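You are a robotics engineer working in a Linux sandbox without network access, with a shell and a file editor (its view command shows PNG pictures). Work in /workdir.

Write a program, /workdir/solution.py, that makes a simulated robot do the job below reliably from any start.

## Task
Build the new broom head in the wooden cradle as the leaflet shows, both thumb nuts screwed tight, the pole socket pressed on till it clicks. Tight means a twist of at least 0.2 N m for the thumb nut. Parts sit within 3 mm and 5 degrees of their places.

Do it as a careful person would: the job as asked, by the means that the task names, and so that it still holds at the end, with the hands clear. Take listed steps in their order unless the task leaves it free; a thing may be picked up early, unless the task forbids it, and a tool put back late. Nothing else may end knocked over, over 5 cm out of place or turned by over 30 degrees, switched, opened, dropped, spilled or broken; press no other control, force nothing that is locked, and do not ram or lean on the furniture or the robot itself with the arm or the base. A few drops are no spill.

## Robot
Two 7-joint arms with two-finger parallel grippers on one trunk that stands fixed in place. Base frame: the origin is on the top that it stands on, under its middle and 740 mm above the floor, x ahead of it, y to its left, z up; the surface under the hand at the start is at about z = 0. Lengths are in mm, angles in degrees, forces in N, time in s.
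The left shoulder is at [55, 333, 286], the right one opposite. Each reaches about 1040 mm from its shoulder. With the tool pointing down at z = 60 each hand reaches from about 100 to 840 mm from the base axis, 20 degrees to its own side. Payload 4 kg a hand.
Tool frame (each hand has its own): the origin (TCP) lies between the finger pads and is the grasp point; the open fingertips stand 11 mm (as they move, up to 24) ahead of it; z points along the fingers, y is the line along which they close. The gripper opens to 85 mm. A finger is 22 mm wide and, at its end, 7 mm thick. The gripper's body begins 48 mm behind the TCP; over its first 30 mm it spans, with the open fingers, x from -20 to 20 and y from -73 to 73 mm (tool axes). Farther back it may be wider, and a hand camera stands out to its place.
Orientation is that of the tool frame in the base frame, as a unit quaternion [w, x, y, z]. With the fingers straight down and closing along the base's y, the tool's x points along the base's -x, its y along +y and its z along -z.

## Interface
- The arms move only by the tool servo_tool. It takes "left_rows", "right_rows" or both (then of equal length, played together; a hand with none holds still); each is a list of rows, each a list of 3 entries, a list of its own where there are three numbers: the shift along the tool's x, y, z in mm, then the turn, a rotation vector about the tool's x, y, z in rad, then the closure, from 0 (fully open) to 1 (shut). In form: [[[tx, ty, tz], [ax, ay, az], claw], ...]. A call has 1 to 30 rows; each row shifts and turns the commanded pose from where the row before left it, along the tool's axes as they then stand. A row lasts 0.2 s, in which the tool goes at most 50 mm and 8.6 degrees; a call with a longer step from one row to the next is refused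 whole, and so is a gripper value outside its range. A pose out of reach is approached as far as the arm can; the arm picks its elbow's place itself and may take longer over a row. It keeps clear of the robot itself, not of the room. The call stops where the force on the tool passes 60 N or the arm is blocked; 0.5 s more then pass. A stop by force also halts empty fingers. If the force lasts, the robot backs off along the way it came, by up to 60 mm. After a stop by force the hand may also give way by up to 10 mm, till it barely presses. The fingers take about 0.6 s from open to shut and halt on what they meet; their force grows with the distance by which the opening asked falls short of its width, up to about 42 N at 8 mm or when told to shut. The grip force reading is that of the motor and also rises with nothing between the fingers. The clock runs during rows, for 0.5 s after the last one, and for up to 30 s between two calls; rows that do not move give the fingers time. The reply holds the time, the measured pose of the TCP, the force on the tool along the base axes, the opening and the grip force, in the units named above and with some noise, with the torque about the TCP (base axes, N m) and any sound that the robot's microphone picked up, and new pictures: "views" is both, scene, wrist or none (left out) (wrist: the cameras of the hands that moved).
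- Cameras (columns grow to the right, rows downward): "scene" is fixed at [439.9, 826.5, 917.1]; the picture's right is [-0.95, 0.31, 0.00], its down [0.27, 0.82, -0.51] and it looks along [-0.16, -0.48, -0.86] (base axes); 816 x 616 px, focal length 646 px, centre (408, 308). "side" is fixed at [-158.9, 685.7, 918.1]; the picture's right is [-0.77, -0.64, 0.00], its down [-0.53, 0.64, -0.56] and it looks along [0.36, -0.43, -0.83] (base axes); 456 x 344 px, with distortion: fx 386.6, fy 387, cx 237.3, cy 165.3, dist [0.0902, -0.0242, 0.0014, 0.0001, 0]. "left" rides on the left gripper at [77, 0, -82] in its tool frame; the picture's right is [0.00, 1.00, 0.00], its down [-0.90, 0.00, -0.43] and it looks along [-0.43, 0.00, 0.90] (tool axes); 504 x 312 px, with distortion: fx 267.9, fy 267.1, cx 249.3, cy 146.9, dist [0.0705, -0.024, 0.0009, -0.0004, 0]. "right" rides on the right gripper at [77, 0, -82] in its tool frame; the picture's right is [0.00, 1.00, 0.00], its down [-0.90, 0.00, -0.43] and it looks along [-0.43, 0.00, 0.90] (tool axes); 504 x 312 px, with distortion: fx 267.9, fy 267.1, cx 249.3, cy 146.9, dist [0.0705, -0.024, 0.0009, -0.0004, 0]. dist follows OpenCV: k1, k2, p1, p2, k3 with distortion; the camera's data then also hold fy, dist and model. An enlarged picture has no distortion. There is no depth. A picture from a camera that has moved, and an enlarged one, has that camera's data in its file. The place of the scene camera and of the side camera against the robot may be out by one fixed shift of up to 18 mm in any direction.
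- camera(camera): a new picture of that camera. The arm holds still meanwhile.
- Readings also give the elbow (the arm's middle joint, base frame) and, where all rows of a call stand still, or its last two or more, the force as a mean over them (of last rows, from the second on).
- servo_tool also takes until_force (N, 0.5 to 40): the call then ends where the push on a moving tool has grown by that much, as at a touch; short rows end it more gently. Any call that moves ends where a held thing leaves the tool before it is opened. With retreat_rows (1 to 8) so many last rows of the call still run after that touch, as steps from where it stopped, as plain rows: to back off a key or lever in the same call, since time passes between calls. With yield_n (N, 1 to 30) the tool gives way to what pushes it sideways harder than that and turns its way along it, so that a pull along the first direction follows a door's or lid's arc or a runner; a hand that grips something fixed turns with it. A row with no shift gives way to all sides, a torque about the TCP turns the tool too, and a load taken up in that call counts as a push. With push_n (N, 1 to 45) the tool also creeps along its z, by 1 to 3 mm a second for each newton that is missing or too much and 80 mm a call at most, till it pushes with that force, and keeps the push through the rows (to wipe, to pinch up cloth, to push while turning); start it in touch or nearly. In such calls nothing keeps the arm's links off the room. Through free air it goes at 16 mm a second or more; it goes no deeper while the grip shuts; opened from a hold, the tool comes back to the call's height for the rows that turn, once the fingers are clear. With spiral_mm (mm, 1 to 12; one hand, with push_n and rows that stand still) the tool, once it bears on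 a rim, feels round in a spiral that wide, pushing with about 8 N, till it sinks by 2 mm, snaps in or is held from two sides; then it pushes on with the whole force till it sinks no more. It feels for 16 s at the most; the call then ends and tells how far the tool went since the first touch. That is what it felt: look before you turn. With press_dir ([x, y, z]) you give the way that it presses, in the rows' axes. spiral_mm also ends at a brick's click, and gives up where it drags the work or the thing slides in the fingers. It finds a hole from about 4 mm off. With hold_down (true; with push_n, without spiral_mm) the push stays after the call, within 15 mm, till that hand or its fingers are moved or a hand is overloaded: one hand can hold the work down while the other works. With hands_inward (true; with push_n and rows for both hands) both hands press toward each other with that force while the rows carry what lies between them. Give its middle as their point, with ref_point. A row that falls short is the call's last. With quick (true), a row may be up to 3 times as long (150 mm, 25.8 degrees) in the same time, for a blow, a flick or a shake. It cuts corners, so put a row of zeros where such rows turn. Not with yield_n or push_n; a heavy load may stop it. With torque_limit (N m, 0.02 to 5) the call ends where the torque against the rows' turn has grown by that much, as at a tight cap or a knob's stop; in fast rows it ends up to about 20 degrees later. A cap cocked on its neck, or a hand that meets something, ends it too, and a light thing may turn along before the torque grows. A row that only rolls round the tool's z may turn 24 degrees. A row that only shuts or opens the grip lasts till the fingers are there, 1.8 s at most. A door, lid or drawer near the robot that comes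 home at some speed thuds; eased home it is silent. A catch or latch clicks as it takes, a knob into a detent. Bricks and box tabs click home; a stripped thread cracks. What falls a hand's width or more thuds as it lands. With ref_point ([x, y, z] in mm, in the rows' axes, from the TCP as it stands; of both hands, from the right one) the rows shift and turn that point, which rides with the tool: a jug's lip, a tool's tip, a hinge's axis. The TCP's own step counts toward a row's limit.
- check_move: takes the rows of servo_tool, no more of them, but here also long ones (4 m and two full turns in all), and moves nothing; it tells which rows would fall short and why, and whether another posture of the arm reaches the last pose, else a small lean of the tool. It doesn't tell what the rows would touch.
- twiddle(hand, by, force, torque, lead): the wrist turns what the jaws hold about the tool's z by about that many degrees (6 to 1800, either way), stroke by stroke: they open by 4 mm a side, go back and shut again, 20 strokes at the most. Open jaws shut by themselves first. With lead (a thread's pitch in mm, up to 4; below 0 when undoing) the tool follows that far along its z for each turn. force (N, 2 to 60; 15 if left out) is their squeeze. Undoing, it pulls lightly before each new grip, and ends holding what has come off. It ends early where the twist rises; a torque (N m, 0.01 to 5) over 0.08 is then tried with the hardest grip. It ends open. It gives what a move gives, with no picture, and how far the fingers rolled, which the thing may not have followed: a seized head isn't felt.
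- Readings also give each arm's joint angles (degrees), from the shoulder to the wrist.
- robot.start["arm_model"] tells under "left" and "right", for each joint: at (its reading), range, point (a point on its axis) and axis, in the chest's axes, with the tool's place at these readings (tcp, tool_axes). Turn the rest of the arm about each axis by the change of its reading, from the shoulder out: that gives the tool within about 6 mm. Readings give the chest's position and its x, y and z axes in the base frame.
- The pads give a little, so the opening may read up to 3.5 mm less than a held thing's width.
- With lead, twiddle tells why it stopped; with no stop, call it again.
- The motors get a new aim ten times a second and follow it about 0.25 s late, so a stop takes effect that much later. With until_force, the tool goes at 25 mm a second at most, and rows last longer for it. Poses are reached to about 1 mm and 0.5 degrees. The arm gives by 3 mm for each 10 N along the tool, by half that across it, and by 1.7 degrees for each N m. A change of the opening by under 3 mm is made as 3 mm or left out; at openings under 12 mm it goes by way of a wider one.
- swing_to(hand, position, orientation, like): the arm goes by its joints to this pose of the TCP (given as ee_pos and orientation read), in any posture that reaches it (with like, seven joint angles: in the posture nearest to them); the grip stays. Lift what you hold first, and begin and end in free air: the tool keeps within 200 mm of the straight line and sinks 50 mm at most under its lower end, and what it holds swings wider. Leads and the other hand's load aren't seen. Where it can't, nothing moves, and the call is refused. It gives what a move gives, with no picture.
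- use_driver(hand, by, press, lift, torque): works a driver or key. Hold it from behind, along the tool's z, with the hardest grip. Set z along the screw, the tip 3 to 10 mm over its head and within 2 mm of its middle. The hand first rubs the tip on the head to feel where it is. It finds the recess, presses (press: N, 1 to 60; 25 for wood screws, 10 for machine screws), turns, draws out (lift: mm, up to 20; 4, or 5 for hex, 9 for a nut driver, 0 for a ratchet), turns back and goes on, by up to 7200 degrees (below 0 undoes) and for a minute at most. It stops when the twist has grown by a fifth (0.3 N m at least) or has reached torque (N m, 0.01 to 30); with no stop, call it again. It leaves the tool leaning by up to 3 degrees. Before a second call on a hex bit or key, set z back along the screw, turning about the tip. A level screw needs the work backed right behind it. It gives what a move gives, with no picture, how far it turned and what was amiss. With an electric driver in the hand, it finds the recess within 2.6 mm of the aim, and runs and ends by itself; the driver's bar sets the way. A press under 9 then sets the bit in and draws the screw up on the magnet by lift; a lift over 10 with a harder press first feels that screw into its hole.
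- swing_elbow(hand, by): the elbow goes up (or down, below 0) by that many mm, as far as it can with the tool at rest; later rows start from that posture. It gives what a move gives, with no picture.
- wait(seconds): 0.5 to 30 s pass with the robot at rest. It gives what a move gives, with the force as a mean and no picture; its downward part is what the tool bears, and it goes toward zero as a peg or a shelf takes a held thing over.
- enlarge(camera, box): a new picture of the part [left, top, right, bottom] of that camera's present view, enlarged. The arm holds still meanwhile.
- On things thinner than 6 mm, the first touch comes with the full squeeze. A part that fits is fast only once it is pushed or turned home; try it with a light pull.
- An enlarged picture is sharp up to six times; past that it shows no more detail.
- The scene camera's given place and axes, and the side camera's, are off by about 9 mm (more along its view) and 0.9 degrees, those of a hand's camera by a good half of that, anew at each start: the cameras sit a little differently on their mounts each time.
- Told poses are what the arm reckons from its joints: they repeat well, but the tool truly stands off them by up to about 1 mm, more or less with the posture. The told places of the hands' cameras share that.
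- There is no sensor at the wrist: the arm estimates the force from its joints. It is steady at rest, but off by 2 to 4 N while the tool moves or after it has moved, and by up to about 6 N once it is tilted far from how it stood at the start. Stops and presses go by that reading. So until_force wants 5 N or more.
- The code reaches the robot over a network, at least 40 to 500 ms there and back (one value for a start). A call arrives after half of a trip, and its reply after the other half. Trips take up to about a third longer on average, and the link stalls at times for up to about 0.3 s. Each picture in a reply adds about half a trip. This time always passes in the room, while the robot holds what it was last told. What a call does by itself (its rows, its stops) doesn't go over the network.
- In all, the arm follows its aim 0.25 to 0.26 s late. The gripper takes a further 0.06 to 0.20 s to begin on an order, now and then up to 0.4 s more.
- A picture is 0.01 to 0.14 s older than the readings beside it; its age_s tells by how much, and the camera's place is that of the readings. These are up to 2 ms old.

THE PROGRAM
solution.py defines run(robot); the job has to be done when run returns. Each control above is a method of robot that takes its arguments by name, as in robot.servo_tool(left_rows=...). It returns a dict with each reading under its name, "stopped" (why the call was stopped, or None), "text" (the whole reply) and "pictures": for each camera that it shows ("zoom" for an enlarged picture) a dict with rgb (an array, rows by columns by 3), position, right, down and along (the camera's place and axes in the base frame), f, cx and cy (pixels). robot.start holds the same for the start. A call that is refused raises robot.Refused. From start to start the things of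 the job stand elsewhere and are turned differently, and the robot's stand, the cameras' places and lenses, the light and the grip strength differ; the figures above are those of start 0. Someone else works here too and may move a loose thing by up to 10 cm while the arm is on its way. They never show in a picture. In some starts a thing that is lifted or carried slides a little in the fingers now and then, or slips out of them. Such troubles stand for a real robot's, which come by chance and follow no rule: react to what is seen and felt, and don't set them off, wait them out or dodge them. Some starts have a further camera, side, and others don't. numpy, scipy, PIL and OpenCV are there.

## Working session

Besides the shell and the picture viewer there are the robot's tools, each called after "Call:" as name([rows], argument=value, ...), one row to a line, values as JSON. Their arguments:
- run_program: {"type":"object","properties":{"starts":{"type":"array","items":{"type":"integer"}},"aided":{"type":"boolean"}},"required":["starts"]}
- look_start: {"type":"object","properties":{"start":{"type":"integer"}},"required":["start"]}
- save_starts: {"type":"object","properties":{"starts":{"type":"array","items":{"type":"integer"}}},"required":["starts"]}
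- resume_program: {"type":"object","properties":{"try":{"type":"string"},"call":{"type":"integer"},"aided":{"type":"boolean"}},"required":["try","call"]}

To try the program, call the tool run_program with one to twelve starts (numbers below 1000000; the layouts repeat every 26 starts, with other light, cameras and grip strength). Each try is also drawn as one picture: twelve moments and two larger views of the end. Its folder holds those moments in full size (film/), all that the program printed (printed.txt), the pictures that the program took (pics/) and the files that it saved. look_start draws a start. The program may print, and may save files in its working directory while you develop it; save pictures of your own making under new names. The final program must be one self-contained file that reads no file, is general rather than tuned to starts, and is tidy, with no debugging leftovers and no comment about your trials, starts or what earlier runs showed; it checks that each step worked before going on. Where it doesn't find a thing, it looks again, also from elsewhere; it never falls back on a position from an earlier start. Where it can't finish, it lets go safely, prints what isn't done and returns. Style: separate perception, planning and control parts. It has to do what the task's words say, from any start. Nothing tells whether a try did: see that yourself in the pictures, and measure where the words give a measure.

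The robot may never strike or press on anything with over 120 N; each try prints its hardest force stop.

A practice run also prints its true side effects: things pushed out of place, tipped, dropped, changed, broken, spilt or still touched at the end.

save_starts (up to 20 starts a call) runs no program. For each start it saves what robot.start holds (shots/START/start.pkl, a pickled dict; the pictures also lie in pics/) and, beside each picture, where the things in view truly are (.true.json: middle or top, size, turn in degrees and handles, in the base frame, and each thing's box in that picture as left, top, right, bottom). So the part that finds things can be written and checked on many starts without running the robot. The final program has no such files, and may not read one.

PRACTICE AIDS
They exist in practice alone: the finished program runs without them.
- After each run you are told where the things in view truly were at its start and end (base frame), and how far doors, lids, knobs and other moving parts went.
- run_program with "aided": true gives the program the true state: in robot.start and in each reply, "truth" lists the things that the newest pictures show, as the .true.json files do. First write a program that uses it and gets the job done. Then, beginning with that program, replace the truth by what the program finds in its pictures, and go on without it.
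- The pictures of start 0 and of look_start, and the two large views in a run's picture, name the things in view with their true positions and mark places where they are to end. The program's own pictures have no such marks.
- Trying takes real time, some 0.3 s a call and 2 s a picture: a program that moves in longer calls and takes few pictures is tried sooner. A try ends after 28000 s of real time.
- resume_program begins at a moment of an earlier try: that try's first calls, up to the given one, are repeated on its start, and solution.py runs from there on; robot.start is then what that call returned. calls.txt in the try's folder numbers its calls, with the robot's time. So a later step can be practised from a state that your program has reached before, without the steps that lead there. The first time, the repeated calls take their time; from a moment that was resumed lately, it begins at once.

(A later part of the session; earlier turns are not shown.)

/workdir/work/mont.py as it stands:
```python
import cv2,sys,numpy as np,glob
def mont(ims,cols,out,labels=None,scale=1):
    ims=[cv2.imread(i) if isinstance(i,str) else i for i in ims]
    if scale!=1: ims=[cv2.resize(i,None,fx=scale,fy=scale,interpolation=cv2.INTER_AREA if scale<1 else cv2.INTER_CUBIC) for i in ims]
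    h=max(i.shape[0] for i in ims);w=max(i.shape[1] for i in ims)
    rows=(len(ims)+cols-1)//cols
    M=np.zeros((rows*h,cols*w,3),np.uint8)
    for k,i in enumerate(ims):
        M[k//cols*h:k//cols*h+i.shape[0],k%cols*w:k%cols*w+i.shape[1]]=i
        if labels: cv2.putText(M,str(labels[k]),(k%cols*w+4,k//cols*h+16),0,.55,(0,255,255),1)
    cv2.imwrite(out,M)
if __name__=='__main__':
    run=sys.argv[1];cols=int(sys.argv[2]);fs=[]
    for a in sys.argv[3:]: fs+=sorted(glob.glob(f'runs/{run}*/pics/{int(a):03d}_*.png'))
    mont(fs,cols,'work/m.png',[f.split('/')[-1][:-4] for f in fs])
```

```bash
cd /workdir && cat src/20_perception.py
```

```text
# ======================================================================================
# Perception
# ======================================================================================

TABLE_CHROMA = np.array([-0.095, -0.17])
# Each kind of thing is sought by its colour against a background, at one height, on a grid of some width.
LOOKS = {"leaflet": ("paper", "table", 3, 8), "carton": ("green", "table", 118, 6), "cradle": ("wood", "table", 7, 5),
         "frame": ("grey", "table", 11, 3), "strip": ("orange", "wood", 74, 3), "block": ("green", "wood", 74, 3),
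         "cover": ("blue", "table", 25, 4), "nut": ("grey", "table", 13, 3), "socket": ("grey", "table", 15, 3)}


def ramp(values, zero, one):
    return np.clip((values - zero) / (one - zero), 0, 1)


class Camera:
    """What has been learnt of one hand camera: how it sits on its mount, and its colour cast."""

    def __init__(self):
        self.correction = np.eye(4)
        self.table_pixels = np.zeros((0, 2))
        self.gains = np.ones(3, np.float32)

    def learn_cast(self, rgb):
        """Takes the cast from the pale green of the table top in a picture from high up."""
        light = np.log(cv2.blur(rgb.astype(np.float32), (5, 5))[::6, ::6].reshape(-1, 3) + 3)
        chroma = light[:, [0, 2]] - light[:, [1]]
        red, blue = (chroma - TABLE_CHROMA).T
        table = (light[:, 1] > 4) & (red + blue > -0.25) & (red + blue < 0.12) & (np.abs(red - blue) < 0.33)
        self.table_pixels = np.r_[self.table_pixels, chroma[table]]
        if len(self.table_pixels):
            red, blue = np.exp(TABLE_CHROMA - np.median(self.table_pixels, axis=0))
            self.gains = np.array([red, 1, blue], np.float32)


class View:
    """A picture of a hand camera. The fingers and the given balls of the robot are masked out."""

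    def __init__(self, picture, camera, tool, width, robot=()):
        self.camera = camera
        axes = Rotation.from_matrix(np.c_[picture["right"], picture["down"], picture["along"]])
        self.told = pose_of(axes.as_matrix(), picture["position"])
        self.tool = tool
        self.focal = np.array([picture["f"], picture.get("fy", picture["f"])])
        self.centre = np.array([picture["cx"], picture["cy"]])
        self.lens = picture.get("dist", np.zeros(5))
        raw = picture["rgb"].astype(np.float32)
        self.image = cv2.GaussianBlur(raw, (0, 0), 0.7)
        self.grain = float(np.abs(raw - self.image).mean(-1)[::2, ::2].mean())
        self.size = np.array(raw.shape[1::-1])
        self.fingers = [carry(tool, solid.corners) for solid in finger_solids(width)]
        self.robot = robot
        self._colours = self._coloured_for = self._mask = self._masked_for = None

    @property
    def pose(self):
        return self.told @ self.camera.correction

    @property
    def eye(self):
        return self.pose[:3, 3]

    def project(self, points):
        local = carry(inverse(self.pose), points)
        flat = np.clip(local[..., :2] / np.maximum(local[..., 2:], 5), -3, 3)
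        x, y = flat[..., 0], flat[..., 1]
        k1, k2, p1, p2, _ = self.lens
        square = np.minimum(x * x + y * y, 1.6)
        scale = 1 + k1 * square + k2 * square ** 2
        bent = np.stack([x * scale + 2 * p1 * x * y + p2 * (square + 2 * x * x),
                         y * scale + 2 * p2 * x * y + p1 * (square + 2 * y * y)], -1)
        return np.where(local[..., 2:] > 5, bent * self.focal + self.centre, -9999.0)

    def sample(self, image, pixels, method=cv2.INTER_LINEAR):
        grid = (pixels - 0.5).astype(np.float32).reshape(len(pixels), -1, 2)
        return cv2.remap(image, grid, None, method).reshape(pixels.shape[:-1] + image.shape[2:])

    def _blank(self, mask, bodies):
        for body in bodies:
            pixels = self.project(body)
            pixels = pixels[pixels[:, 0] > -9999]
            if len(pixels) > 2:
                cv2.fillConvexPoly(mask, cv2.convexHull(pixels.round().astype(np.int32)), 0)
        return mask

    def mask(self, screens=()):
        """One where the table is in free view, zero behind the robot and the screening things."""
        if self._masked_for is not self.camera.correction:
            self._masked_for = self.camera.correction
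            around = unit(list(itertools.product((-1, 0, 1), repeat=3)))
            self._mask = self._blank(np.pad(np.ones(self.size[::-1] - 10, np.float32), 5),
                                     self.fingers + [ball[:3] + ball[3] * around for ball in self.robot])
        return self._blank(self._mask.copy(), [thing.corners for thing in screens])

    def colour(self, name):
        """How much each pixel is of the named colour, from zero to one."""
        if self._coloured_for is not self.camera.gains:
            self._coloured_for = self.camera.gains
            light = np.log(cv2.GaussianBlur(self.image, (0, 0), 0.7) * self.camera.gains + 4)
            red, blue = light[..., 0] - light[..., 1], light[..., 2] - light[..., 1]
            bright = light[..., 1] - np.percentile(light[::4, ::4, 1], 80)
            greenish = (red * TABLE_CHROMA[0] + blue * TABLE_CHROMA[1]) / (TABLE_CHROMA @ TABLE_CHROMA)
            warm = 0.87 * red - 0.49 * blue
            neutral = ramp(np.abs(warm), 0.09, 0.05)
            shares = {
                "table": ramp(greenish, 0.2, 0.45) * ramp(greenish, 1.9, 1.5) * ramp(np.abs(warm), 0.05, 0.025),
                "bare table": ramp(greenish, 0.55, 0.75) * ramp(greenish, 1.9, 1.5) * ramp(np.abs(warm), 0.07, 0.04),
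                "grey": ramp(greenish, 0.6, 0.25) * neutral,
                "steel": np.maximum(ramp(greenish, 0.6, 0.25), 0.7 * ramp(bright, -0.35, -0.6)) * neutral,
                "paper": ramp(np.hypot(red - 0.03, blue + 0.07), 0.06, 0.035) * ramp(bright, -1.0, -0.6),
                "blue": ramp(-warm, 0.0, 0.05) * ramp(greenish, 0.5, 0.2) * ramp(bright, -1.7, -1.2),
                "black": ramp(bright, -0.9, -1.3) * ramp(greenish, 0.7, 0.4) * ramp(np.abs(warm), 0.2, 0.12),
                "wood": ramp(warm, 0.11, 0.18) * ramp(warm, 0.58, 0.42),
                "orange": ramp(warm, 0.42, 0.58),
                "green": ramp(-red, 0.18, 0.28) * ramp(-blue, 0.05, 0.15)}
            self._colours = {colour: share.astype(np.float16) for colour, share in shares.items()}
        return self._colours[name].astype(np.float32)

    def box_round(self, points, margin):
        """The box to enlarge so that it holds the points and a margin in mm."""
        pixels = np.clip(self.project(points), 0, self.size)
        pad = margin * self.focal[0] / np.linalg.norm(points - self.eye, axis=1).min()
        size = self.size * np.clip(((np.ptp(pixels, axis=0) + 2 * pad) / self.size).max(), 1 / 5, 1)
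        corner = np.clip((pixels.min(0) + pixels.max(0) - size) / 2, 0, self.size - size)
        return [int(value) for value in (*corner, *(corner + size))]


# ---- Seeking things by colour and outline

def colour_maps(views, colours, height, xs, ys, screens=()):
    """The share of each colour at each point of a level grid, over all the views."""
    grid = np.stack([*np.meshgrid(xs, ys), np.full((len(ys), len(xs)), float(height))], -1)
    totals, weight = np.zeros((len(colours), len(ys), len(xs))), 0.01
    for view in views:
        pixels = view.project(grid)
        share = view.sample(view.mask(screens), pixels) * 500 ** 2 / ((grid - view.eye) ** 2).sum(-1)
        totals += [share * view.sample(view.colour(colour), pixels) for colour in colours]
        weight = weight + share
    return (totals / weight).astype(np.float32)


def propose(kind, views, bounds, screens, count):
    """Likely resting poses of a kind of thing within bounds (x0, x1, y0, y1), with their colour scores."""
    colour, background, height, cell = LOOKS[kind]
    shape, rest = SHAPES[kind], rest_pose(kind, 0, 0, 0)
    extent = np.linalg.norm(np.ptp(carry(rest, shape.corners)[:, :2], axis=0)) / 2
    half = int(extent / cell) + 4
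    xs, ys = (np.arange(low - half * cell, high + (half + 1) * cell, cell) for low, high in (bounds[:2], bounds[2:]))
    own, behind = colour_maps(views, (colour, background), height, xs, ys, screens)
    offsets = np.arange(-half, half + 1) * cell
    grid = np.stack([*np.meshgrid(offsets, offsets), np.full((len(offsets),) * 2, float(height))], -1)
    inside = shape.distance(carry(inverse(rest), grid)) < 0
    around = (cv2.distanceTransform((~inside).astype(np.uint8), cv2.DIST_L2, 3) <= 3) & ~inside
    pattern = (inside / inside.sum() - around / around.sum()).astype(np.float32)
    headings = [0.0] if kind == "nut" else np.arange(0, 180, np.clip(np.degrees(1.5 * cell / extent), 3, 10))
    scores = []
    for heading in headings:
        turned = cv2.warpAffine(pattern, cv2.getRotationMatrix2D((half, half), -heading, 1), pattern.shape)
        scores.append(np.sqrt(np.maximum(cv2.matchTemplate(own, turned, cv2.TM_CCORR), 0)
                              * np.maximum(cv2.matchTemplate(behind, -turned, cv2.TM_CCORR), 0.1)))
    scores = np.array(scores)
    best, found = scores.max(0), []
    for _ in range(count):
        row, column = np.unravel_index(best.argmax(), best.shape)
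        heading = headings[scores[:, row, column].argmax()]
        found.append((float(best[row, column]), rest_pose(kind, xs[column + half], ys[row + half], heading)))
        cv2.circle(best, (int(column), int(row)), int(np.clip(extent, 20, 38) / cell), -1, -1)
    return found


def table_extent(views):
    """How far to the back, left and right the table top has been seen."""
    xs, ys = np.arange(100, 900, 5.0), np.arange(-1100, 1100, 5.0)
    table = (colour_maps(views, ["bare table"], 0, xs, ys)[0] > 0.7).astype(np.uint8)
    table = cv2.morphologyEx(table, cv2.MORPH_OPEN, np.ones((7, 7), np.uint8))
    rows, columns = np.flatnonzero(table.sum(1) > 20), np.flatnonzero(table.sum(0) > 12)
    return (xs[columns[-1]], ys[rows[-1]], ys[rows[0]]) if len(rows) and len(columns) else (0, 0, 0)


# ---- Fitting models to edges

class Edges:
    """The visible edge points of a thing in one view, each with the picture's contrast across it."""

    STEP = 0.5

    def __init__(self, view, thing, others, reach):
        shape, eye = thing.shape, carry(inverse(thing.pose), view.eye)
        points = carry(thing.pose, shape.points)
        pixels = view.project(points)
        seen, outline = shape.facing(eye)
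        own = np.flatnonzero(seen)
        own = own[~shape.hides(shape.points[own], eye)]
        chosen = own[(view.sample(view.mask(), pixels) > 0.99)[own]]
        for body in others:
            back = inverse(body.pose)
            chosen = chosen[~body.shape.hides(carry(back, points[chosen]), carry(back, view.eye))]
        self.share_in_view = len(chosen) / max(len(own), 1)
        chosen = chosen[np.unique(pixels[chosen] // 2 @ (1, 1000), return_index=True)[1]]
        self.points, self.outline, pixels = points[chosen], outline[chosen], pixels[chosen]
        tangents = unit(view.project(self.points + 0.1 * shape.tangents[chosen] @ thing.pose[:3, :3].T) - pixels)
        normals = tangents[:, ::-1] * (-1, 1)
        self.pixels, self.normals = pixels, normals
        self.slopes = np.stack([((view.project(self.points + 0.1 * axis) - pixels) * normals).sum(1) / 0.1
                                for axis in np.eye(3)], 1)
        self.scale = view.focal[0] / np.linalg.norm(thing.middle - view.eye)
        count = int((reach * self.scale + 4) / self.STEP)
        self.offsets = np.arange(-count, count + 1) * self.STEP
        self.slope = self.contrast = np.zeros((0, len(self.offsets)))
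        if len(pixels):
            across = np.arange(-count - 2, count + 3) * self.STEP
            spots = (pixels[:, None, None] + across[:, None, None] * normals[:, None, None]
                     + np.array([-1.2, 0, 1.2])[:, None] * tangents[:, None, None])
            colours = view.sample(view.image, spots, cv2.INTER_CUBIC).mean(2)
            self.slope = np.linalg.norm(colours[:, 4:] - colours[:, :-4], axis=-1)
            ratio = self.slope / (1.5 + view.grain + 0.06 * colours[:, 2:-2].mean(-1))
            self.contrast = ratio ** 2 / (1 + ratio ** 2)
        left, right = np.roll(self.slope, 1, 1), np.roll(self.slope, -1, 1)
        self.peaks = self.contrast * ((self.slope > left) & (self.slope >= right))
        self.peaks[:, [0, -1]] = 0
        self.places = self.offsets + self.STEP / 2 * (left - right) / np.minimum(left + right - 2 * self.slope, -1e-6)

    def jacobian(self, pivot):
        """How far each point moves across its edge, in pixels, for small motions in the pivot's axes."""
        return np.c_[self.slopes @ pivot[:3, :3], np.cross(self.points - pivot[:3, 3], self.slopes) @ pivot[:3, :3]]

    def agreement(self, motions, jacobian, blur):
        """The summed contrast under the points after each of the motions."""
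        spread = np.exp(-0.5 * ((self.offsets[:, None] - self.offsets) / blur) ** 2)
        soft = np.minimum(self.peaks @ spread, 1) * np.where(self.outline, 1, 0.6)[:, None]
        sums = []
        for first in range(0, len(motions), 200):
            index = ((motions[first:first + 200] @ jacobian.T - self.offsets[0]) / self.STEP).round().astype(int)
            sums.append(soft[np.arange(len(soft)), np.clip(index, 0, len(self.offsets) - 1)].sum(1))
        return np.concatenate(sums)

    def nearest(self, expected, window):
        """The offset and the weight of the picture's edge that is nearest to each expected offset."""
        merit = self.peaks * np.exp(-0.5 * ((self.offsets - expected[:, None]) / window) ** 2)
        rows, best = np.arange(len(merit)), merit.argmax(1)
        return np.where(merit[rows, best] > 0, self.places[rows, best], 0), merit[rows, best]


def in_sight(thing, eye, others, balls):
    """The share of the upper half of a thing that neither other things nor the balls hide from an eye."""
    points = carry(thing.pose, thing.shape.points)
    points = points[points[:, 2] >= np.median(points[:, 2])][::3]
    rays, to_balls = unit(eye - points), balls[:, :3] - points[:, None]
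    along = np.clip(np.einsum("pbk,pk->pb", to_balls, rays), 0, np.linalg.norm(eye - thing.middle))
    free = (np.linalg.norm(to_balls - along[..., None] * rays[:, None], axis=-1) > balls[:, 3]).all(1)
    for body in others:
        back = inverse(body.pose)
        free &= ~body.shape.hides(carry(back, points), carry(back, eye))
    return free.mean()


def sweep(edge_sets, pivot, spread):
    """The motion, on a grid within the six spreads, that lays the edges best on those of the pictures."""
    jacobians = [edges.jacobian(pivot) for edges in edge_sets]
    effect = spread * np.sqrt((np.concatenate(jacobians) ** 2).mean(0))
    cell = 0.7
    while np.prod(2 * np.round(effect / cell) + 1) > 6000:
        cell *= 1.1
    steps = np.array(list(itertools.product(*(np.arange(-n, n + 1) / max(n, 1) for n in np.round(effect / cell)))))
    score = sum(edges.agreement(steps * spread, jacobian, max(0.8, 0.7 * cell))
                for edges, jacobian in zip(edge_sets, jacobians))
    return steps[(score * (1 - 0.02 * (steps ** 2).sum(1))).argmax()] * spread


def settle(edge_sets, jacobians, expected, spread, so_far):
    """Robust least squares for a motion, with the whole motion so far held within the spread."""
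    jacobian, expected = np.concatenate(jacobians), list(expected)
    prior = 1 / np.maximum(spread, 1e-6) ** 2
    for window in (1.6, 1.3, 1.0, 0.8, 0.8):
        found = [edges.nearest(each, window) for edges, each in zip(edge_sets, expected)]
        offsets, weights = (np.concatenate(column) for column in zip(*found))
        weighted = jacobian.T * weights
        step = np.linalg.solve(weighted @ jacobian + np.diag(prior), weighted @ offsets - prior * so_far)
        expected = [each @ step for each in jacobians]
    return step


def fit(thing, views, spread, others=(), pivot=None, inner=False):
    """Moves a thing onto its edges in the views and returns the share of its outline that is borne out.

    The spread gives three shifts in mm and three turns in degrees, in the pivot's axes or else the base's.
    With inner, the share is that of all its visible edges, and it counts for less where few of them are in view.
    """
    pivot = shift(*thing.middle) if pivot is None else pivot
    spread = np.r_[spread[:3], np.radians(spread[3:])]
    radius = np.linalg.norm(thing.shape.high - thing.shape.low) / 2
    total = np.zeros(6)
    for narrowing in (1, 0.3, 0):
        reach = narrowing * (1.3 * spread[:3].max() + radius * spread[3:].max())
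        edge_sets = [Edges(view, thing, others, reach) for view in views]
        edge_sets = [edges for edges in edge_sets if len(edges.points) > 5]
        if not edge_sets:
            return 0.0
        jacobians = [edges.jacobian(pivot) for edges in edge_sets]
        step = sweep(edge_sets, pivot, spread * narrowing) if narrowing else np.zeros(6)
        step = settle(edge_sets, jacobians, [each @ step for each in jacobians], spread, total)
        thing.pose = pivot @ motion(step) @ inverse(pivot) @ thing.pose
        pivot, total = pivot @ shift(*step[:3]), total + step
    weights = [edges.nearest(jacobian @ step, max(1.0, 0.5 * edges.scale))[1][edges.outline | inner]
               for edges, jacobian in zip(edge_sets, jacobians)]
    in_view = sum(edges.share_in_view for edges in edge_sets) / min(len(views), 3)
    share = float(np.concatenate(weights).sum() / (sum(map(len, weights)) + 5))
    return share * min(in_view / 0.35, 1) if inner else share


def refine(thing, views, spread, others=(), pivot=None):
    """A copy of a thing, fitted close to where it was thought to be, or farther off where that is clearly better."""
    near, far = Thing(thing.kind, thing.pose), Thing(thing.kind, thing.pose)
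    near.score = fit(near, views, np.minimum(spread, 1.5), others, pivot)
    far.score = fit(far, views, spread, others, pivot)
    return far if far.score > near.score + 0.04 else near


def refine_held(thing, views, others, pads):
    """A copy of a thing, fitted as it may have slid and turned between the pads."""
    def fitted(along, tilt):
        slid = Thing(thing.kind, pads @ shift(along) @ turn("y", tilt) @ inverse(pads) @ thing.pose)
        return refine(slid, views, [10, 2, 12, 1, 8, 1], others, pads)

    near = fitted(0, 0)
    if near.score > 0.6:
        return near
    far = max(itertools.starmap(fitted, itertools.product((-14, 0, 14), range(-28, 29, 14))),
              key=lambda guess: guess.score)
    return far if far.score > near.score + 0.06 else near


def seems_slid(thing, view, others):
    """Whether the edges of a long thing are borne out better some way along its length."""
    def score(along):
        slid = Thing(thing.kind, thing.pose @ shift(along))
        return fit(slid, [view], [6, 1, 0, 0, 0, 0.5], others, thing.pose, inner=True)

    return max(score(side * along) for side in SIDES for along in range(24, 100, 12)) > score(0) + 0.05


def calibrate(views, target, others):
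    """Corrects a camera's mount, and the pose of a fixed target, from views of it at several turns of the hand.

    Returns the share of the target's outline that the views then bear out.
    """
    camera = views[0].camera
    spread = np.array([6, 6, 6, 0.015, 0.015, 0.015, 50, 50, 0.02, 1e-5, 1e-5, 0.2])
    for reach in (12.0, 6.0, 3.0, 0.0, 0.0):
        pivot = shift(*target.middle)
        edge_sets, jacobians, expected = [], [], []
        for view in views:
            alone = Thing(target.kind, target.pose)
            if reach:
                fit(alone, [view], reach * np.array([1, 1, 0.7, 0.04, 0.04, 0.2]), others,
                    pose_of(view.pose[:3, :3], target.middle))
            edges = Edges(view, target, others, 2 * reach)
            edge_sets.append(edges)
            jacobians.append(np.c_[-edges.jacobian(view.pose), edges.jacobian(pivot)])
            moved = view.project(carry(alone.pose @ inverse(target.pose), edges.points))
            expected.append(((moved - edges.pixels) * edges.normals).sum(1))
        step = settle(edge_sets, jacobians, expected, spread, np.r_[step_of(camera.correction), np.zeros(6)])
        camera.correction = camera.correction @ motion(step[:6])
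        target.pose = pivot @ motion(step[6:]) @ inverse(pivot) @ target.pose
    return fit(target, views, np.zeros(6), others)


# ---- Telling what stands where

LEAST_SCORE = {"leaflet": 0.10, "carton": 0.10, "cradle": 0.12, "frame": 0.12, "strip": 0.09, "block": 0.09,
               "cover": 0.12, "nut": 0.12, "socket": 0.14}
ON_TABLE = {"leaflet": [45, 45, 0, 0, 0, 3], "carton": [25, 25, 0, 0, 0, 4], "nut": [6, 6, 0, 0, 0, 0],
            "socket": [6, 6, 0, 0, 0, 8], "block": [6, 6, 0, 0, 0, 6]}


def overlap(first, second):
    return (np.linalg.norm(first.middle - second.middle) < 20
            or second.shape.distance(carry(inverse(second.pose), first.middle)) < 3)


def identify(kind, views, bounds, known, count=1):
    """Up to count things of a kind within the bounds, the surest first; none lies in a known thing."""
    screens = [thing for thing in known if kind in ("nut", "socket") or thing.kind in ("leaflet", "carton")]
    rated = []
    for colour_score, pose in propose(kind, views, bounds, screens, count + 4):
        thing = Thing(kind, pose)
        if colour_score > 0.1:
            thing.score = colour_score * fit(thing, views, ON_TABLE.get(kind, [8, 8, 0, 0, 0, 3]), known)
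            rated.append(thing)
    found = []
    for thing in sorted(rated, key=lambda thing: -thing.score):
        if thing.score > LEAST_SCORE[kind] and not any(overlap(thing, other) for other in [*known, *found]):
            found.append(thing)
    return found[:count]


def holder_of(kind, parts, views):
    """The holder in which these parts stand."""
    x, y, _ = np.mean([part.middle for part in parts], 0)
    holder = Thing(kind, pose_of(parts[0].pose[:3, :3], (x, y, 0)))
    full = kind == "strip holder" or len(parts) == 4
    fit(holder, views, [6, 6, 0, 0, 0, 2] if full else [52, 30, 0, 0, 0, 2], parts, holder.pose)
    return holder
```

```bash
cd /workdir && cat src/10_parts.py; cat work/exp0.py; cat work/build.sh
```

```text
# ======================================================================================
# The parts and the hand. Each part has its origin under its middle and x along its length.
# ======================================================================================

STUD_X = 102.0
SIDES = (-1, 1)


def frame_shape():
    solids = [cone(2.9, 2.9, 11, 49, x=side * STUD_X) for side in SIDES]
    for side in SIDES:
        solids += [box(-114, 114, side * 22.7, side * 28, 0, 11.8), box(-114, 114, side * 2.5, side * 10.4, 0, 11.8),
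                   box(side * 86.5, side * 114, -28, 28, 0, 11.8), box(-11.6, 11.6, side * 2.5, side * 28, 0, 11.8)]
        solids += [box(end * 80.6, end * 114, side * 2.5, side * 28, 0, 11.8) for end in SIDES]
    return Shape(solids)


def cradle_shape():
    solids = [slab(150.3, 45.2, 0, 11.5)]
    for end in SIDES:
        solids += [box(end * 98.7, end * 128.3, -37.9, 37.9, 1, 73.5),
                   box(end * 115.8, end * 128.3, -37.9, 37.9, 1, 81.7)]
        solids += [box(end * 98.7, end * 128.3, side * 29.5, side * 37.9, 1, 81.7) for side in SIDES]
    return Shape(solids)


SHAPES = {
    "cradle": cradle_shape(),
    "frame": frame_shape(),
    "strip": Shape([slab(85.4, 1.75, 0, 68), slab(88, 4.4, 67, 70), slab(15.7, 4.3, 69, 87.7)]),
    "block": Shape([slab(32.2, 4.4, 0, 55), slab(33.7, 5.55, 54.3, 68), slab(36.9, 7.4, 67, 70),
                    slab(17.7, 4.75, 69, 87.6)], spacing=2),
    "cover": Shape([slab(114.2, 28, 0, 25.9), cone(15, 15, 25, 28.8), cone(5.4, 5.4, 28, 45.4)],
                   hole(3.7, 25.9, 1, -STUD_X) + hole(3.7, 25.9, 1, STUD_X)),
    "nut": Shape([cone(8.6, 8.6, 0, 4), cone(8.6, 13.3, 3.2, 5.01), cone(13.3, 13.3, 5, 15.1),
                  cone(12.2, 12.2, 15, 16)], hole(3.3, 16, 1) + hole(4.1, 0, -1), spacing=2),
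    "socket": Shape([cone(15, 15, 0, 26), cone(15, 13.2, 26, 60)], hole(7.4, 0, -1) + hole(9.1, 60, 1)),
    "strip holder": Shape([slab(100, 25, 0, 30)]),
    "block holder": Shape([slab(100, 50, 0, 36)]),
    "leaflet": Shape([Solid(rectangle(-210, 210, -96.5, 96.5), rectangle(-210, 210, -1, 1), 0, 265)], spacing=8),
    "carton": Shape([slab(125, 35, 0, 120)], spacing=6),
}

# Where each kind of part is set down: the part that carries it, and its places on that part.
SEATS = {"frame": ("cradle", [(0, 0, 74)]),
         "strip": ("frame", [(0, 0, -54.5)]),
         "block": ("frame", [(46.1 * end, 16.5 * side, -54.5) for end in SIDES for side in SIDES]),
         "cover": ("frame", [(0, 0, 12)]),
         "nut": ("frame", [(STUD_X * end, 0, 43.5) for end in SIDES]),
         "socket": ("cover", [(0, 0, 39)])}
# How much farther down a part goes when it is screwed or pressed home.
HOME_TRAVEL = {"nut": 5.5, "socket": 10.0}
SEATED = 3.0  # a part this near the level of its seat is in it
ROUND = ("nut", "socket")

# The ways a thing can rest on the table, as rolls about its length; it starts in the first.
ROLLS = {"frame": (0, 90, 127), "cover": (0, 90, 139), "strip": (0, 87.7), "block": (0, 87.4),
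         "nut": (0, 90, 180), "socket": (92.5, 0, 180)}
IN_HOLDER = {"strip": 6.0, "block": 6.0}
ALONG, ACROSS, UPWARD = np.eye(3)


def rest_pose(kind, x, y, heading, roll=None):
    """How a thing of this kind rests with its middle over a point, on the table or upright in its holder."""
    roll = ROLLS.get(kind, [0])[0] if roll is None else roll
    pose = turn("z", heading) @ turn("x", roll) @ shift(*-SHAPES[kind].middle)
    height = IN_HOLDER.get(kind, 0.0) if roll == 0 else 0.0
    return shift(x, y, height - carry(pose, SHAPES[kind].corners)[:, 2].min()) @ pose


class Grip(NamedTuple):
    """A place on a part for the pads."""
    point: tuple
    width: float
    floor: float = -np.inf  # a grip that can seat the part keeps the fingertips above this height on it
    cost: float = 0.0
    closing: np.ndarray = ACROSS
    offsets: tuple = (0,)  # how far to the side of the point the middle of the pads may lie


GRIPS = {"frame": [Grip((x, 0, 6), 56, 2.5, abs(x) / 20) for x in (0, -35, 35, -62, 62)],
         "strip": [Grip((0, 0, 80), 8.8, 72.5)],
         "block": [Grip((0, 0, 80), 9.9, 72.5)],
         "cover": [Grip((x, 0, 14), 56, 4, abs(x) / 20) for x in (0, -35, 35, -62, 62)],
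         "nut": [Grip((0, 0, 9), 26.8, 2.5)],
         "socket": [Grip((0, 0, 24), 30, 4)]}
ASIDE = (-3, 3, -6, 6)
# Further grips, for a part that has fallen.
RESCUE_GRIPS = {
    "frame": [Grip((x, y, 5.9), 11.8, cost=2, closing=UPWARD) for x in (-60, 60) for y in (-24, 24)],
    "cover": [Grip((x, y, 13), 25.9, cost=2, closing=UPWARD) for x in (-60, 60) for y in (-24, 24)],
    "strip": [Grip((0, 0, 83), 31.4, cost=2, closing=ALONG, offsets=(0, *ASIDE))]
             + [Grip((x, 0, z), 3.5, cost=3) for x, z in ((-72, 45), (72, 45), (0, 12))]
             + [Grip((x, 0, 68), 8.8, cost=5) for x in (-70, -45, 45, 70)],
    "block": [Grip((0, 0, 52), 67.4, cost=1, closing=ALONG), Grip((0, 0, 28), 64.4, cost=3, closing=ALONG),
              Grip((0, 0, 83), 35.4, cost=4, closing=ALONG, offsets=(0, *ASIDE)), Grip((0, 0, 20), 8.8, cost=3)],
    "nut": [Grip((0, 0, 9), 26.8, 2.5, 1, offsets=ASIDE), Grip((0, 0, 8), 26.8, cost=2, offsets=(0, *ASIDE)),
            Grip((0, 0, 8), 16, cost=3, closing=UPWARD, offsets=(0, *ASIDE))],
    "socket": [Grip((0, 0, 24), 30, cost=2), Grip((0, 0, 45), 28.4, 4, 2),
               Grip((0, 0, 30), 60, cost=3, closing=UPWARD, offsets=(0, *ASIDE))]}

CAMERA_MOUNT = pose_of(np.array([[0, -0.9026, -0.4305], [1, 0, 0], [0, -0.4305, 0.9026]]), (77, 0, -82))


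def fingertip(width):
    """How far the fingertips stand ahead of the TCP."""
    return np.interp(width, [0, 30, 56, 72, 85], [24, 23.5, 20, 16, 11])


def finger_solids(width):
    """The fingers as far as the hand camera sees them, in the tool frame."""
    half, tip = width / 2, fingertip(width)
    solids = []
    for side in SIDES:
        solids += [box(-11.5, 11.5, side * (half - 0.5), side * (half + 8), tip - 40, tip + 0.5),
                   box(-9, 9, side * half, side * (half + 14), tip - 45, tip - 12),
                   box(-19, 19, side * (half + 1), side * (half + 40), tip - 62, tip - 40)]
    return solids


class Thing:
    def __init__(self, kind, pose):
        self.kind = kind
        self.shape = SHAPES[kind]
        self.pose = pose
        self.score = 0.0
        self.seated = False
        self.examined = False
        self.fallen = False
        self.origins = []  # the poses from which it has been picked up

    @property
    def middle(self):
        return carry(self.pose, self.shape.middle)

    @property
    def corners(self):
        return carry(self.pose, self.shape.corners)

    def level(self, height):
        """Stands the thing upright at a height, where it is."""
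        heading = np.degrees(np.arctan2(self.pose[1, 0], self.pose[0, 0]))
        self.pose = shift(*self.middle[:2], height) @ turn("z", heading)

    def off_level(self, seat, travel=0.0):
        """How far the thing, at its worst end, is over a seat or under its travel; infinite where it is beside it."""
        local = inverse(seat) @ self.pose
        if np.hypot(*local[:2, 3]) > 7 or local[2, 2] < 0.9:
            return np.inf
        return max(local[2, 3], -travel - local[2, 3], 0) + np.abs(local[2, :2]) @ self.shape.high[:2]

    def sits_in(self, seat, slack=0.0):
        return self.off_level(seat, HOME_TRAVEL.get(self.kind, 0.0)) < SEATED + slack


class World:
    """What is known of the table: the things on it, and how far it is free of walls."""

    def __init__(self, start):
        self.things = []
        self.grips = []  # the tool poses in which a hand has gone for a part
        self.left = max(415.0, start["left_ee_pos"][1] + 100)
        self.right = min(-415.0, start["right_ee_pos"][1] - 100)
        self.back = 630.0
        self.floor = 285.0

    def all(self, kind):
        return [thing for thing in self.things if thing.kind == kind]

    def loose(self, kind):
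        return [thing for thing in self.all(kind) if not thing.seated]

    def besides(self, *excluded):
        return [thing for thing in self.things if thing not in excluded]

    def widen(self, back, left, right):
        """Takes the room to be free, but for a margin, as far as the table has been seen."""
        self.back = max(self.back, back - 25)
        self.left, self.right = max(self.left, left - 80), min(self.right, right + 80)

    def bounds(self, point=(0, 0), reach=np.inf):
        """The part of the table (x0, x1, y0, y1) within reach of a point."""
        x, y = point[:2]
        return (max(0, x - reach), min(self.back + 25, x + reach),
                max(self.right - 80, y - reach), min(self.left + 80, y + reach))

    def walls(self):
        """The limits of the free room to the back, left and right, moved out to where a fallen part lies."""
        points = np.concatenate([[(self.back, self.left, 0), (self.back, self.right, 0)],
                                 *(thing.corners for thing in self.things if thing.fallen)])
        return points[:, 0].max(), points[:, 1].max(), points[:, 1].min()


MAX_TROUBLES = 8
#!/bin/bash
# build.sh [exp file] : dev build ; build.sh final : clean build
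cd /workdir
if [ "$1" = final ]; then cat src/*.py > solution.py; else cat src/*.py $1 > solution.py; sed '/#HOOKS/r work/hooks.py' work/dev.py >> solution.py; fi
cat src/*.py > work/lib.py
python3 -c "import ast;ast.parse(open('solution.py').read())"
```

```bash
cd /workdir && cat > work/lu.py <<'E'
import glob,re,sys,numpy as np
rows={}
for d in sorted(glob.glob('/workdir/runs/0*_start*')):
    n=int(d.split('/')[-1][:3])
    if n<int(sys.argv[1]): continue
    try: L=open(d+'/notes.txt').read().splitlines()
    except: continue
    kind=None
    for i,l in enumerate(L):
        m=re.match(r'\[(\d+)\] inspect (\w+)',l)
        if m: kind=m.group(2)
        m=re.match(r'\[(\d+)\] line_up (\w+) \w None sup ([\d.]+).*TRUE-EST \[(.*?)\]',l)
        if m:
            e=np.array(m.group(4).split(),float)
            fr=any('feel_round' in x for x in L[i+1:i+3])
            rows.setdefault(kind,[]).append((np.hypot(*e[:2]),d.split('/')[-1],m.group(1),m.group(3),e,fr))
for k,r in rows.items():
    e=np.array([x[0] for x in r])
    print(k,len(r),'median %.1f p90 %.1f max %.1f'%(np.median(e),np.percentile(e,90),e.max()),'spiral',sum(x[5] for x in r))
    for x in sorted(r,key=lambda x:-x[0])[:8]:
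        if x[0]>2: print('   ',x[1:])
E
python3 work/lu.py 38; ls runs/048_start26149/pics | sed -n 1,400p | tr '\n' ' ' | fold -w 4000 | head -1 | cut -c1-600; grep -n "^ *30[3-9]\|^ *25[5-8]" runs/048_start26149/calls.txt | cut -c1-160
```

```text
strip 54 median 0.6 p90 1.1 max 2.1 spiral 12
    ('046_start13056', '176', '0.74', array([ 1.8, -1. ,  0.6]), False)
block 221 median 0.7 p90 1.4 max 2.5 spiral 113
    ('038_start626', '222', '0.74', array([-0.2,  2.5,  0.5]), True)
    ('038_start598', '197', '0.70', array([ 0.1, -2.4,  0.5]), True)
    ('040_start2739', '193', '0.75', array([-0.6,  2.3,  0.6]), True)
    ('042_start7831', '270', '0.70', array([-1. , -2. ,  0.6]), True)
    ('048_start26119', '193', '0.70', array([-0.4, -2.1,  0.6]), True)
    ('039_start901', '119', '0.71', array([ 1.9, -0.9,  0.6]), True)
    ('046_start13056', '232', '0.76', array([ 1.7, -1.2,  0.6]), True)
    ('046_start13056', '203', '0.79', array([ 1.8, -0.9,  0.6]), False)
cover 53 median 1.0 p90 2.5 max 3.3 spiral 24
    ('040_start2711', '350', '0.00', array([-0.4,  3.3,  0.6]), True)
    ('047_start845', '243', '0.00', array([-2.5,  2.1,  0.6]), True)
    ('042_start7948', '567', '0.00', array([ 2.2, -2. ,  0.6]), True)
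    ('038_start626', '250', '0.00', array([0.8, 2.5, 0.5]), False)
    ('044_start10547', '332', '0.00', array([0.9, 2.4, 0.6]), True)
    ('048_start26149', '229', '0.00', array([-2.4, -0.9,  0.6]), True)
    ('038_start598', '225', '0.00', array([ 0.1, -2.4,  0.5]), True)
    ('040_start2601', '232', '0.00', array([-2. , -1.2,  0.6]), True)
nut 111 median 1.2 p90 3.9 max 7.6 spiral 32
    ('048_start26149', '382', '0.38', array([-1.4,  7.5,  0.6]), True)
    ('048_start26149', '399', '0.44', array([-1.4,  7.5,  0.6]), True)
    ('048_start26149', '318', '0.46', array([-0.4,  7.5,  0.6]), True)
    ('048_start26149', '330', '0.29', array([-0.4,  7.5,  0.6]), True)
    ('048_start26149', '416', '0.27', array([-0.4,  7.5,  0.6]), True)
    ('048_start26149', '476', '0.65', array([-0.4,  6.3,  0.6]), True)
    ('048_start26149', '306', '0.50', array([-0.9,  6.2,  0.6]), True)
    ('042_start7948', '678', '0.82', array([ 0.2, -5.6,  0.6]), True)
socket 52 median 0.8 p90 1.7 max 2.7 spiral 0
    ('047_start845', '402', '0.75', array([-1.2, -2.4,  0.4]), False)
    ('048_start26119', '354', '0.67', array([ 1.1, -2.3,  0.4]), False)
    ('044_start10459', '657', '0.73', array([-1.8, -1.6,  0.4]), False)
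000_left.json 000_left.png 000_right.json 000_right.png 000_scene.json 000_scene.png 000_side.json 000_side.png 004_left.json 004_left.png 008_left.json 008_left.png 010_left.json 010_left.png 014_right.json 014_right.png 017_right.json 017_right.png 019_right.json 019_right.png 022_right.json 022_right.png 024_right.json 024_right.png 027_right.json 027_right.png 029_right.json 029_right.png 032_right.json 032_right.png 035_right.json 035_right.png 040_left.json 040_left.png 043_left.json 043_left.png 046_left.json 046_left.png 048_left.json 048_left.png 051_left.json 051_left.png 054_left.js
255:255 469.0 s servo_tool
256:256 471.5 s swing_to
257:257 471.7 s camera
258:258 472.9 s servo_tool
303:303 709.6 s servo_tool
304:304 711.3 s swing_to
305:305 713.2 s swing_to
306:306 713.3 s camera
307:307 714.5 s servo_tool
308:308 716.0 s servo_tool
309:309 717.7 s servo_tool
```

```bash
cd /workdir && cat work/st.py; cat work/pv.py; cat work/hooks.py | head -80; sed -n 1,200p work/dev.py
```

```text
from pv import *
def state(run,i):
    L,S=pickle.load(open(f'/workdir/runs/{run}/log.pkl','rb'));st=L[0][2];R=dict(st)
    for n,k,o in L[:i+1]: R.update(o)
    s=S[i+1] if i+1 in S else S[i];w=World(st);w.left,w.right,w.back,w.floor=s['room']
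    for k,p,se in s['things']: w.things.append(Thing(k,p));w.things[-1].seated=se
    return L,R,w,Planner(st,w)
import sys,pickle,glob,time,json
sys.path.insert(0,'/workdir/work')
from lib import *
import lib
from mont import mont
np.set_printoptions(precision=2,suppress=True,linewidth=170)
KIND={'slotted frame':'frame','bristle block':'block','squeegee strip':'strip','head cover':'cover','thumb nut':'nut','pole socket':'socket','bristle holder':'block holder','strip holder':'strip holder','leaflet':'leaflet','refill carton':'carton'}
def load(run):
    L=pickle.load(open(glob.glob(f'/workdir/runs/{run}/log.pkl')[0],'rb'));L,S=L if isinstance(L,tuple) else (L,{});st=L[0][2]
    world=World(st);pl=Planner(st,world);cams={h:Camera() for h in HANDS};R=dict(st);views=[];truth={}
    for i,(n,k,o) in enumerate(L):
        R.update(o)
        for t in o.get('truth',[]): truth.setdefault((t['name'],tuple(t['centre'])),t)
        for c,p in o.get('pictures',{}).items():
            h=k['camera'] if c=='zoom' else c
            if h not in HANDS: continue
            tool=pose_of(Rotation.from_quat(np.roll(R[h+'_orientation'],-1)).as_matrix(),R[h+'_ee_pos'])
            if c!='zoom': cams[h].learn_cast(p['rgb'])
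            oh=other_hand(h)
            v=View(p,cams[h],tool,R[h+'_gripper_width'],np.r_[MAST_BALLS,pl.body(h,R[h+'_joint angles'])[:15],pl.body(oh,R[oh+'_joint angles'])]*[1,1,1,.9]);v.i=i;v.hand=h;v.rgb=p['rgb'];v.zoom=c=='zoom';v.w=R[h+'_gripper_width'];v.truth=o.get('truth',[]);views.append(v)
            if S.get(i):
                v.things=[]
                for kk,pp,se in S[i]['things']: v.things.append(Thing(kk,pp));v.things[-1].seated=se
                cams[h].correction=S[max(S)]['cams'][h][0]
    return L,views,[t for t in truth.values() if t['name'] in KIND]
def draw(v,things,sc=1,gain=1.2,gamma=1,mask=False):
    im=255*(v.rgb[...,::-1]/255.*gain).clip(0,1)**gamma
    if mask: im[...,2]=np.where(v.mask()>.5,im[...,2],im[...,2]*.5+90)
    im=cv2.resize(im.astype(np.uint8),None,fx=sc,fy=sc,interpolation=cv2.INTER_CUBIC)
    for t in things:
        e=Edges(v,t,[o for o in things if o is not t],0)
        if not len(e.points): continue
        off,w=e.nearest(np.zeros(len(e.points)),1.)
        for a,b in zip(e.pixels,w): 
            x,y=int(a[0]*sc),int(a[1]*sc);im[y:y+1+(sc>1),x:x+1+(sc>1)]=(0,255,255) if b>.4 else(0,0,255)
    return im
def yaw(T,kind=''): 
    a=T[:3,2] if kind=='socket' else T[:3,0]
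    return np.degrees(np.arctan2(a[1],a[0]))
def _s_inspect(s, a, r, pre):
    t = a[1]
    if pre is None: return t.pose.copy()
    return f'{t.kind} {a[0][0]} {r} sup {t.score:.2f} mid {t.middle} moved {_st(inverse(pre) @ t.pose)}' + _true(t)
def _s_touch(s, a, r, pre):
    return 1 if pre is None else f'err {s.measured[:3,3]-a[0][:3,3]} F {s.readings[s.hand+"_ft_force"]}'
for _n in ('inspect', 'line_up', 'examine', 'tell_ends', 'watch'): _wrap(Scout, _n, _s_inspect)
_wrap(Arm, 'touch_down', _s_touch)
_wrap(Scout, 'take_stock', lambda s, a, r, pre: 1 if pre is None else f'missing {r} ' + ' '.join(f'{t.kind[:2]}{t.score:.2f}' for t in s.world.things))
_wrap(Builder, 'pick', lambda s, a, r, pre: 1 if pre is None else f'{a[0].hand} cost {a[0].cost:.1f} tilt {slant(s.arm.aim[:3,2]):.0f} w {s.arm.width} t {s.arm.readings["clock"]:.0f}')
_wrap(Builder, 'bring', lambda s, a, r, pre: 1 if pre is None else f'----- seated {s.thing.seated} h {s.thing.off_level(s.seat(*a)):.1f} real {time.time()-s.rig.robot.t0:.0f}')
_wrap(Builder, 'fasten', lambda s, a, r, pre: 1 if pre is None else f'----- {r} h {s.thing.off_level(raised(s.seat(s.thing.kind, a[0]), -HOME_TRAVEL[s.thing.kind])):.1f}')
_wrap(Builder, 'let_go', lambda s, a, r, pre: 1)
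def _verbose(cls, name):
    f = getattr(cls, name)
    def g(*a, **k):
        global VERBOSE
        v = VERBOSE; VERBOSE = 1
        try: return f(*a, **k)
        finally: VERBOSE = v
    setattr(cls, name, g)
if globals().get('TALK'): _verbose(Builder, 'press'); _verbose(Builder, 'tighten')
if globals().get('SKIP_NUTS'):
    _fasten = Builder.fasten; Builder.fasten = lambda s, p: s.thing.kind == 'nut' or _fasten(s, p)
_wrap(Arm, 'feel_round', lambda s, a, r, pre: s.measured if pre is None else f'{s.measured[:3,3]-pre[:3,3]}')
if globals().get('WATCH'):
    _lower = Builder.lower
    def _lw(s, goal, feel):
        h = _lower(s, goal, feel)
        if feel and s.thing.kind in WATCH and not getattr(s.thing, 'w', 0): s.thing.w = 1; return 99
        return h
    Builder.lower = _lw
_wrap(Scout, 'make_sure', lambda s, a, r, pre: a[0].middle if pre is None else f'{pre} -> ' + (f'{r.score:.2f} {r.middle}' + _true(r) if r else 'None'))
_wrap(Scout, 'find_fallen', lambda s, a, r, pre: 1 if pre is None else f'{a[1]} {bool(r)}')
_wrap(Handling, 'plan', lambda s, a, r, pre: time.time() if pre is None else f'{r.route} {r.reach.hand} {r.reach.cost:.1f} w{r.reach.grasp and r.reach.grasp.width} {time.time() - pre:.0f}s' if s.thing.fallen or r.route != 'seat' else '')
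_wrap(Builder, 'hand_over', lambda s, a, r, pre: 1 if pre is None else f'{s.hand} w {s.arm.width} t {s.arm.readings["clock"]:.0f}')
if globals().get('LOST'):
    _bring = Builder.bring; _L = [LOST]
    def _br(s, kind, place):
        if _L:
            _L.pop(); s.thing = min(s.world.loose(kind), key=lambda t: np.linalg.norm(t.middle - s.arm.measured[:3, 3])); s.thing.origins.append(s.thing.pose)
            raise Dropped(s.arm.measured[:3, 3] if LOST == 1 else np.array(LOST))
        return _bring(s, kind, place)
    Builder.bring = _br
if globals().get('DROP'):
    _carry = Builder.carry
    def _ca(s, goals):
        todo = DROP.get(s.thing.kind)
        frac = todo.pop(0) if todo and not s.thing.fallen else None
        if frac is None: return _carry(s, goals)
        frac, lean = frac if isinstance(frac, tuple) else (frac, 0)
        joints = s.arm.joints + frac * (goals[0][1] - s.arm.joints); chain = s.rig.planner.chains[s.hand]
        _carry(s, s.rig.ranked(s.hand, [raised(chain.place(joints)[0][0], dz) @ turn('x', lean) for dz in (20, 60, 100)], 3)[:2])
        s.arm.grip(85); s.arm.move(s.arm.aim, rest=4); note('DROPPED at', s.arm.measured[:3, 3])
        raise Dropped(s.arm.measured[:3, 3])
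    Builder.carry = _ca
if globals().get('STOP_AFTER'):
    _inst = Builder.install
    def _in(s, kind, place):
        if kind == STOP_AFTER: raise SystemExit('stop')
        _inst(s, kind, place)
    Builder.install = _in
if globals().get('MAX_TROUBLES'):
    _lg = Builder.let_go; _N = []
    def _lg2(s):
        _N.append(1)
        if len(_N) > MAX_TROUBLES: raise SystemExit('too many troubles')
        _lg(s)
    Builder.let_go = _lg2
_wrap(Builder, 'reseat', lambda s, a, r, pre: 1 if pre is None else 'done')
_wrap(Builder, 'recover', lambda s, a, r, pre: 1 if pre is None else '')
_build = Builder.build
def _bu(s):
    try: _build(s)
    except Exception:
        import traceback; note('EXC', traceback.format_exc()[-900:]); raise
Builder.build = _bu
if globals().get('FLIP'):
    _br2 = Builder.bring
    def _fl(s, kind, place):

# ---- dev wrapper
import pickle, time
np.set_printoptions(precision=1, suppress=True, linewidth=200)
LOG = []; STATES = {}; VERBOSE = globals().get('VERBOSE', 0); RESUME = globals().get('RESUME'); B = []; NOTE = open('notes.txt', 'w')
KINDS = {'slotted frame':'frame','bristle block':'block','squeegee strip':'strip','head cover':'cover','thumb nut':'nut','pole socket':'socket'}
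def note(*a):
    print(f'[{len(LOG)-1}]', *a, file=NOTE, flush=True)
def _state():
    b = B[0]; w = b.world
    return dict(things=[(t.kind, t.pose.copy(), t.seated) for t in w.things], extra=[dict(examined=t.examined, fallen=t.fallen, origins=list(t.origins)) for t in w.things], room=(w.left, w.right, w.back, w.floor), hand=b.hand,
                cams={h: (c.correction.copy(), np.median(c.table_pixels, axis=0)[None] if len(c.table_pixels) else c.table_pixels) for h, c in b.scout.cameras.items()},
                arms={h: (a.aim.copy(), a.closure) for h, a in b.rig.arms.items()})
class Rec:
    def __init__(s, r):
        s.r = r; s.start = r.start; s.Refused = r.Refused; s.t0 = time.time()
        if RESUME:
            L, S = pickle.load(open(f'/workdir/runs/{RESUME[0]}/log.pkl', 'rb')); LOG.extend(L[:RESUME[1] + 1]); STATES.update({k: v for k, v in S.items() if k <= RESUME[1]})
            s.start = dict(L[0][2])
            for n, k, o in LOG[1:]: s.start.update({a: b for a, b in o.items() if a != 'pictures'})
            s.state = S.get(RESUME[1] + 1) or S[RESUME[1]]
        else: LOG.append(('start', {}, r.start))
    def __getattr__(s, n):
        def f(**k):
            st = _state() if B else None
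            try: o = getattr(s.r, n)(**k)
            except s.Refused as e:
                note('   REFUSED', n, {a: np.round(b, 2) for a, b in k.items() if a in ('position', 'like')}, e); raise
            STATES[len(LOG)] = st; LOG.append((n, k, o))
            if 'clock' in o:
                h = k.get('hand', 'left' if 'left_rows' in k else 'right')
                extra = [l for l in o['text'].split('\n') if not l.startswith(('left', 'right', 'clock', 'chest', 'stops so', 'stopped'))]
                odd = o['stopped'] and 'as much as was asked' not in o['stopped'] and 'it sank and' not in o['stopped']; extra = [e for e in extra if 'since the first' not in e]
                if VERBOSE or odd or extra:
                    note(f"   {o['clock']:.0f}s/{time.time()-s.t0:.0f} {n[:5]} {h[0]}", o[h + '_ee_pos'], 'w', o[h + '_gripper_width'], 'j7', o[h + '_joint angles'][6], 'F%s M%s' % (o[h + '_ft_force'], o[h + '_moment']),
                      {a: b for a, b in k.items() if a in ('until_force', 'push_n', 'spiral_mm')} or '', (o['stopped'] or '')[:160], *extra)
            return o
        return f
def _wrap(cls, name, show):
    if not hasattr(cls, name): return
    f = getattr(cls, name)
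    def g(self, *a, **k):
        pre = show(self, a, None, None)
        try: r = f(self, *a, **k)
        except Trouble as e: note(name, 'TROUBLE', e); raise
        note(name, show(self, a, r, pre)); return r
    setattr(cls, name, g)
def _st(T): return (step_of(T) * [1, 1, 1, 57.3, 57.3, 57.3]).round(1)
def _true(t):
    for n, k, o in LOG[:-4:-1]:
        c = [(np.array(x['centre']) - t.middle, x) for x in o.get('truth', []) if KINDS.get(x['name']) == t.kind]
        if c:
            d, x = min(c, key=lambda e: np.linalg.norm(e[0]))
            return f' TRUE-EST {d}' + (f" tilt {x.get('tilt')}/{np.degrees(np.arccos(np.clip(t.pose[2, 2], -1, 1))):.0f}" if t.fallen else '')
    return ''
_init = Builder.__init__
def _binit(s, robot):
    _init(s, robot); B.append(s)
    if RESUME:
        st = robot.state; s.hand = st['hand']; w = s.world; w.left, w.right, w.back, w.floor = st['room']
        for k, p, seated in st['things']: w.things.append(Thing(k, p)); w.things[-1].seated = seated
        for t, e in zip(w.things, st.get('extra', [])): vars(t).update(e)
        for h in HANDS:
            s.scout.cameras[h].correction, s.scout.cameras[h].table_pixels = st['cams'][h]
            s.rig.arms[h].aim, s.rig.arms[h].closure = st['arms'][h]
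        s.scout.survey = lambda: None
        if not globals().get('LOST'):
            for k in SEATS:
                for t in w.loose(k) if w.all(SEATS[k][0]) else []: s.note_seat(t)
Builder.__init__ = _binit
#HOOKS
_run = run
def run(robot):
    try: _run(Rec(robot))
    finally: STATES[len(LOG)] = _state(); pickle.dump((LOG, STATES), open('log.pkl', 'wb'))
```

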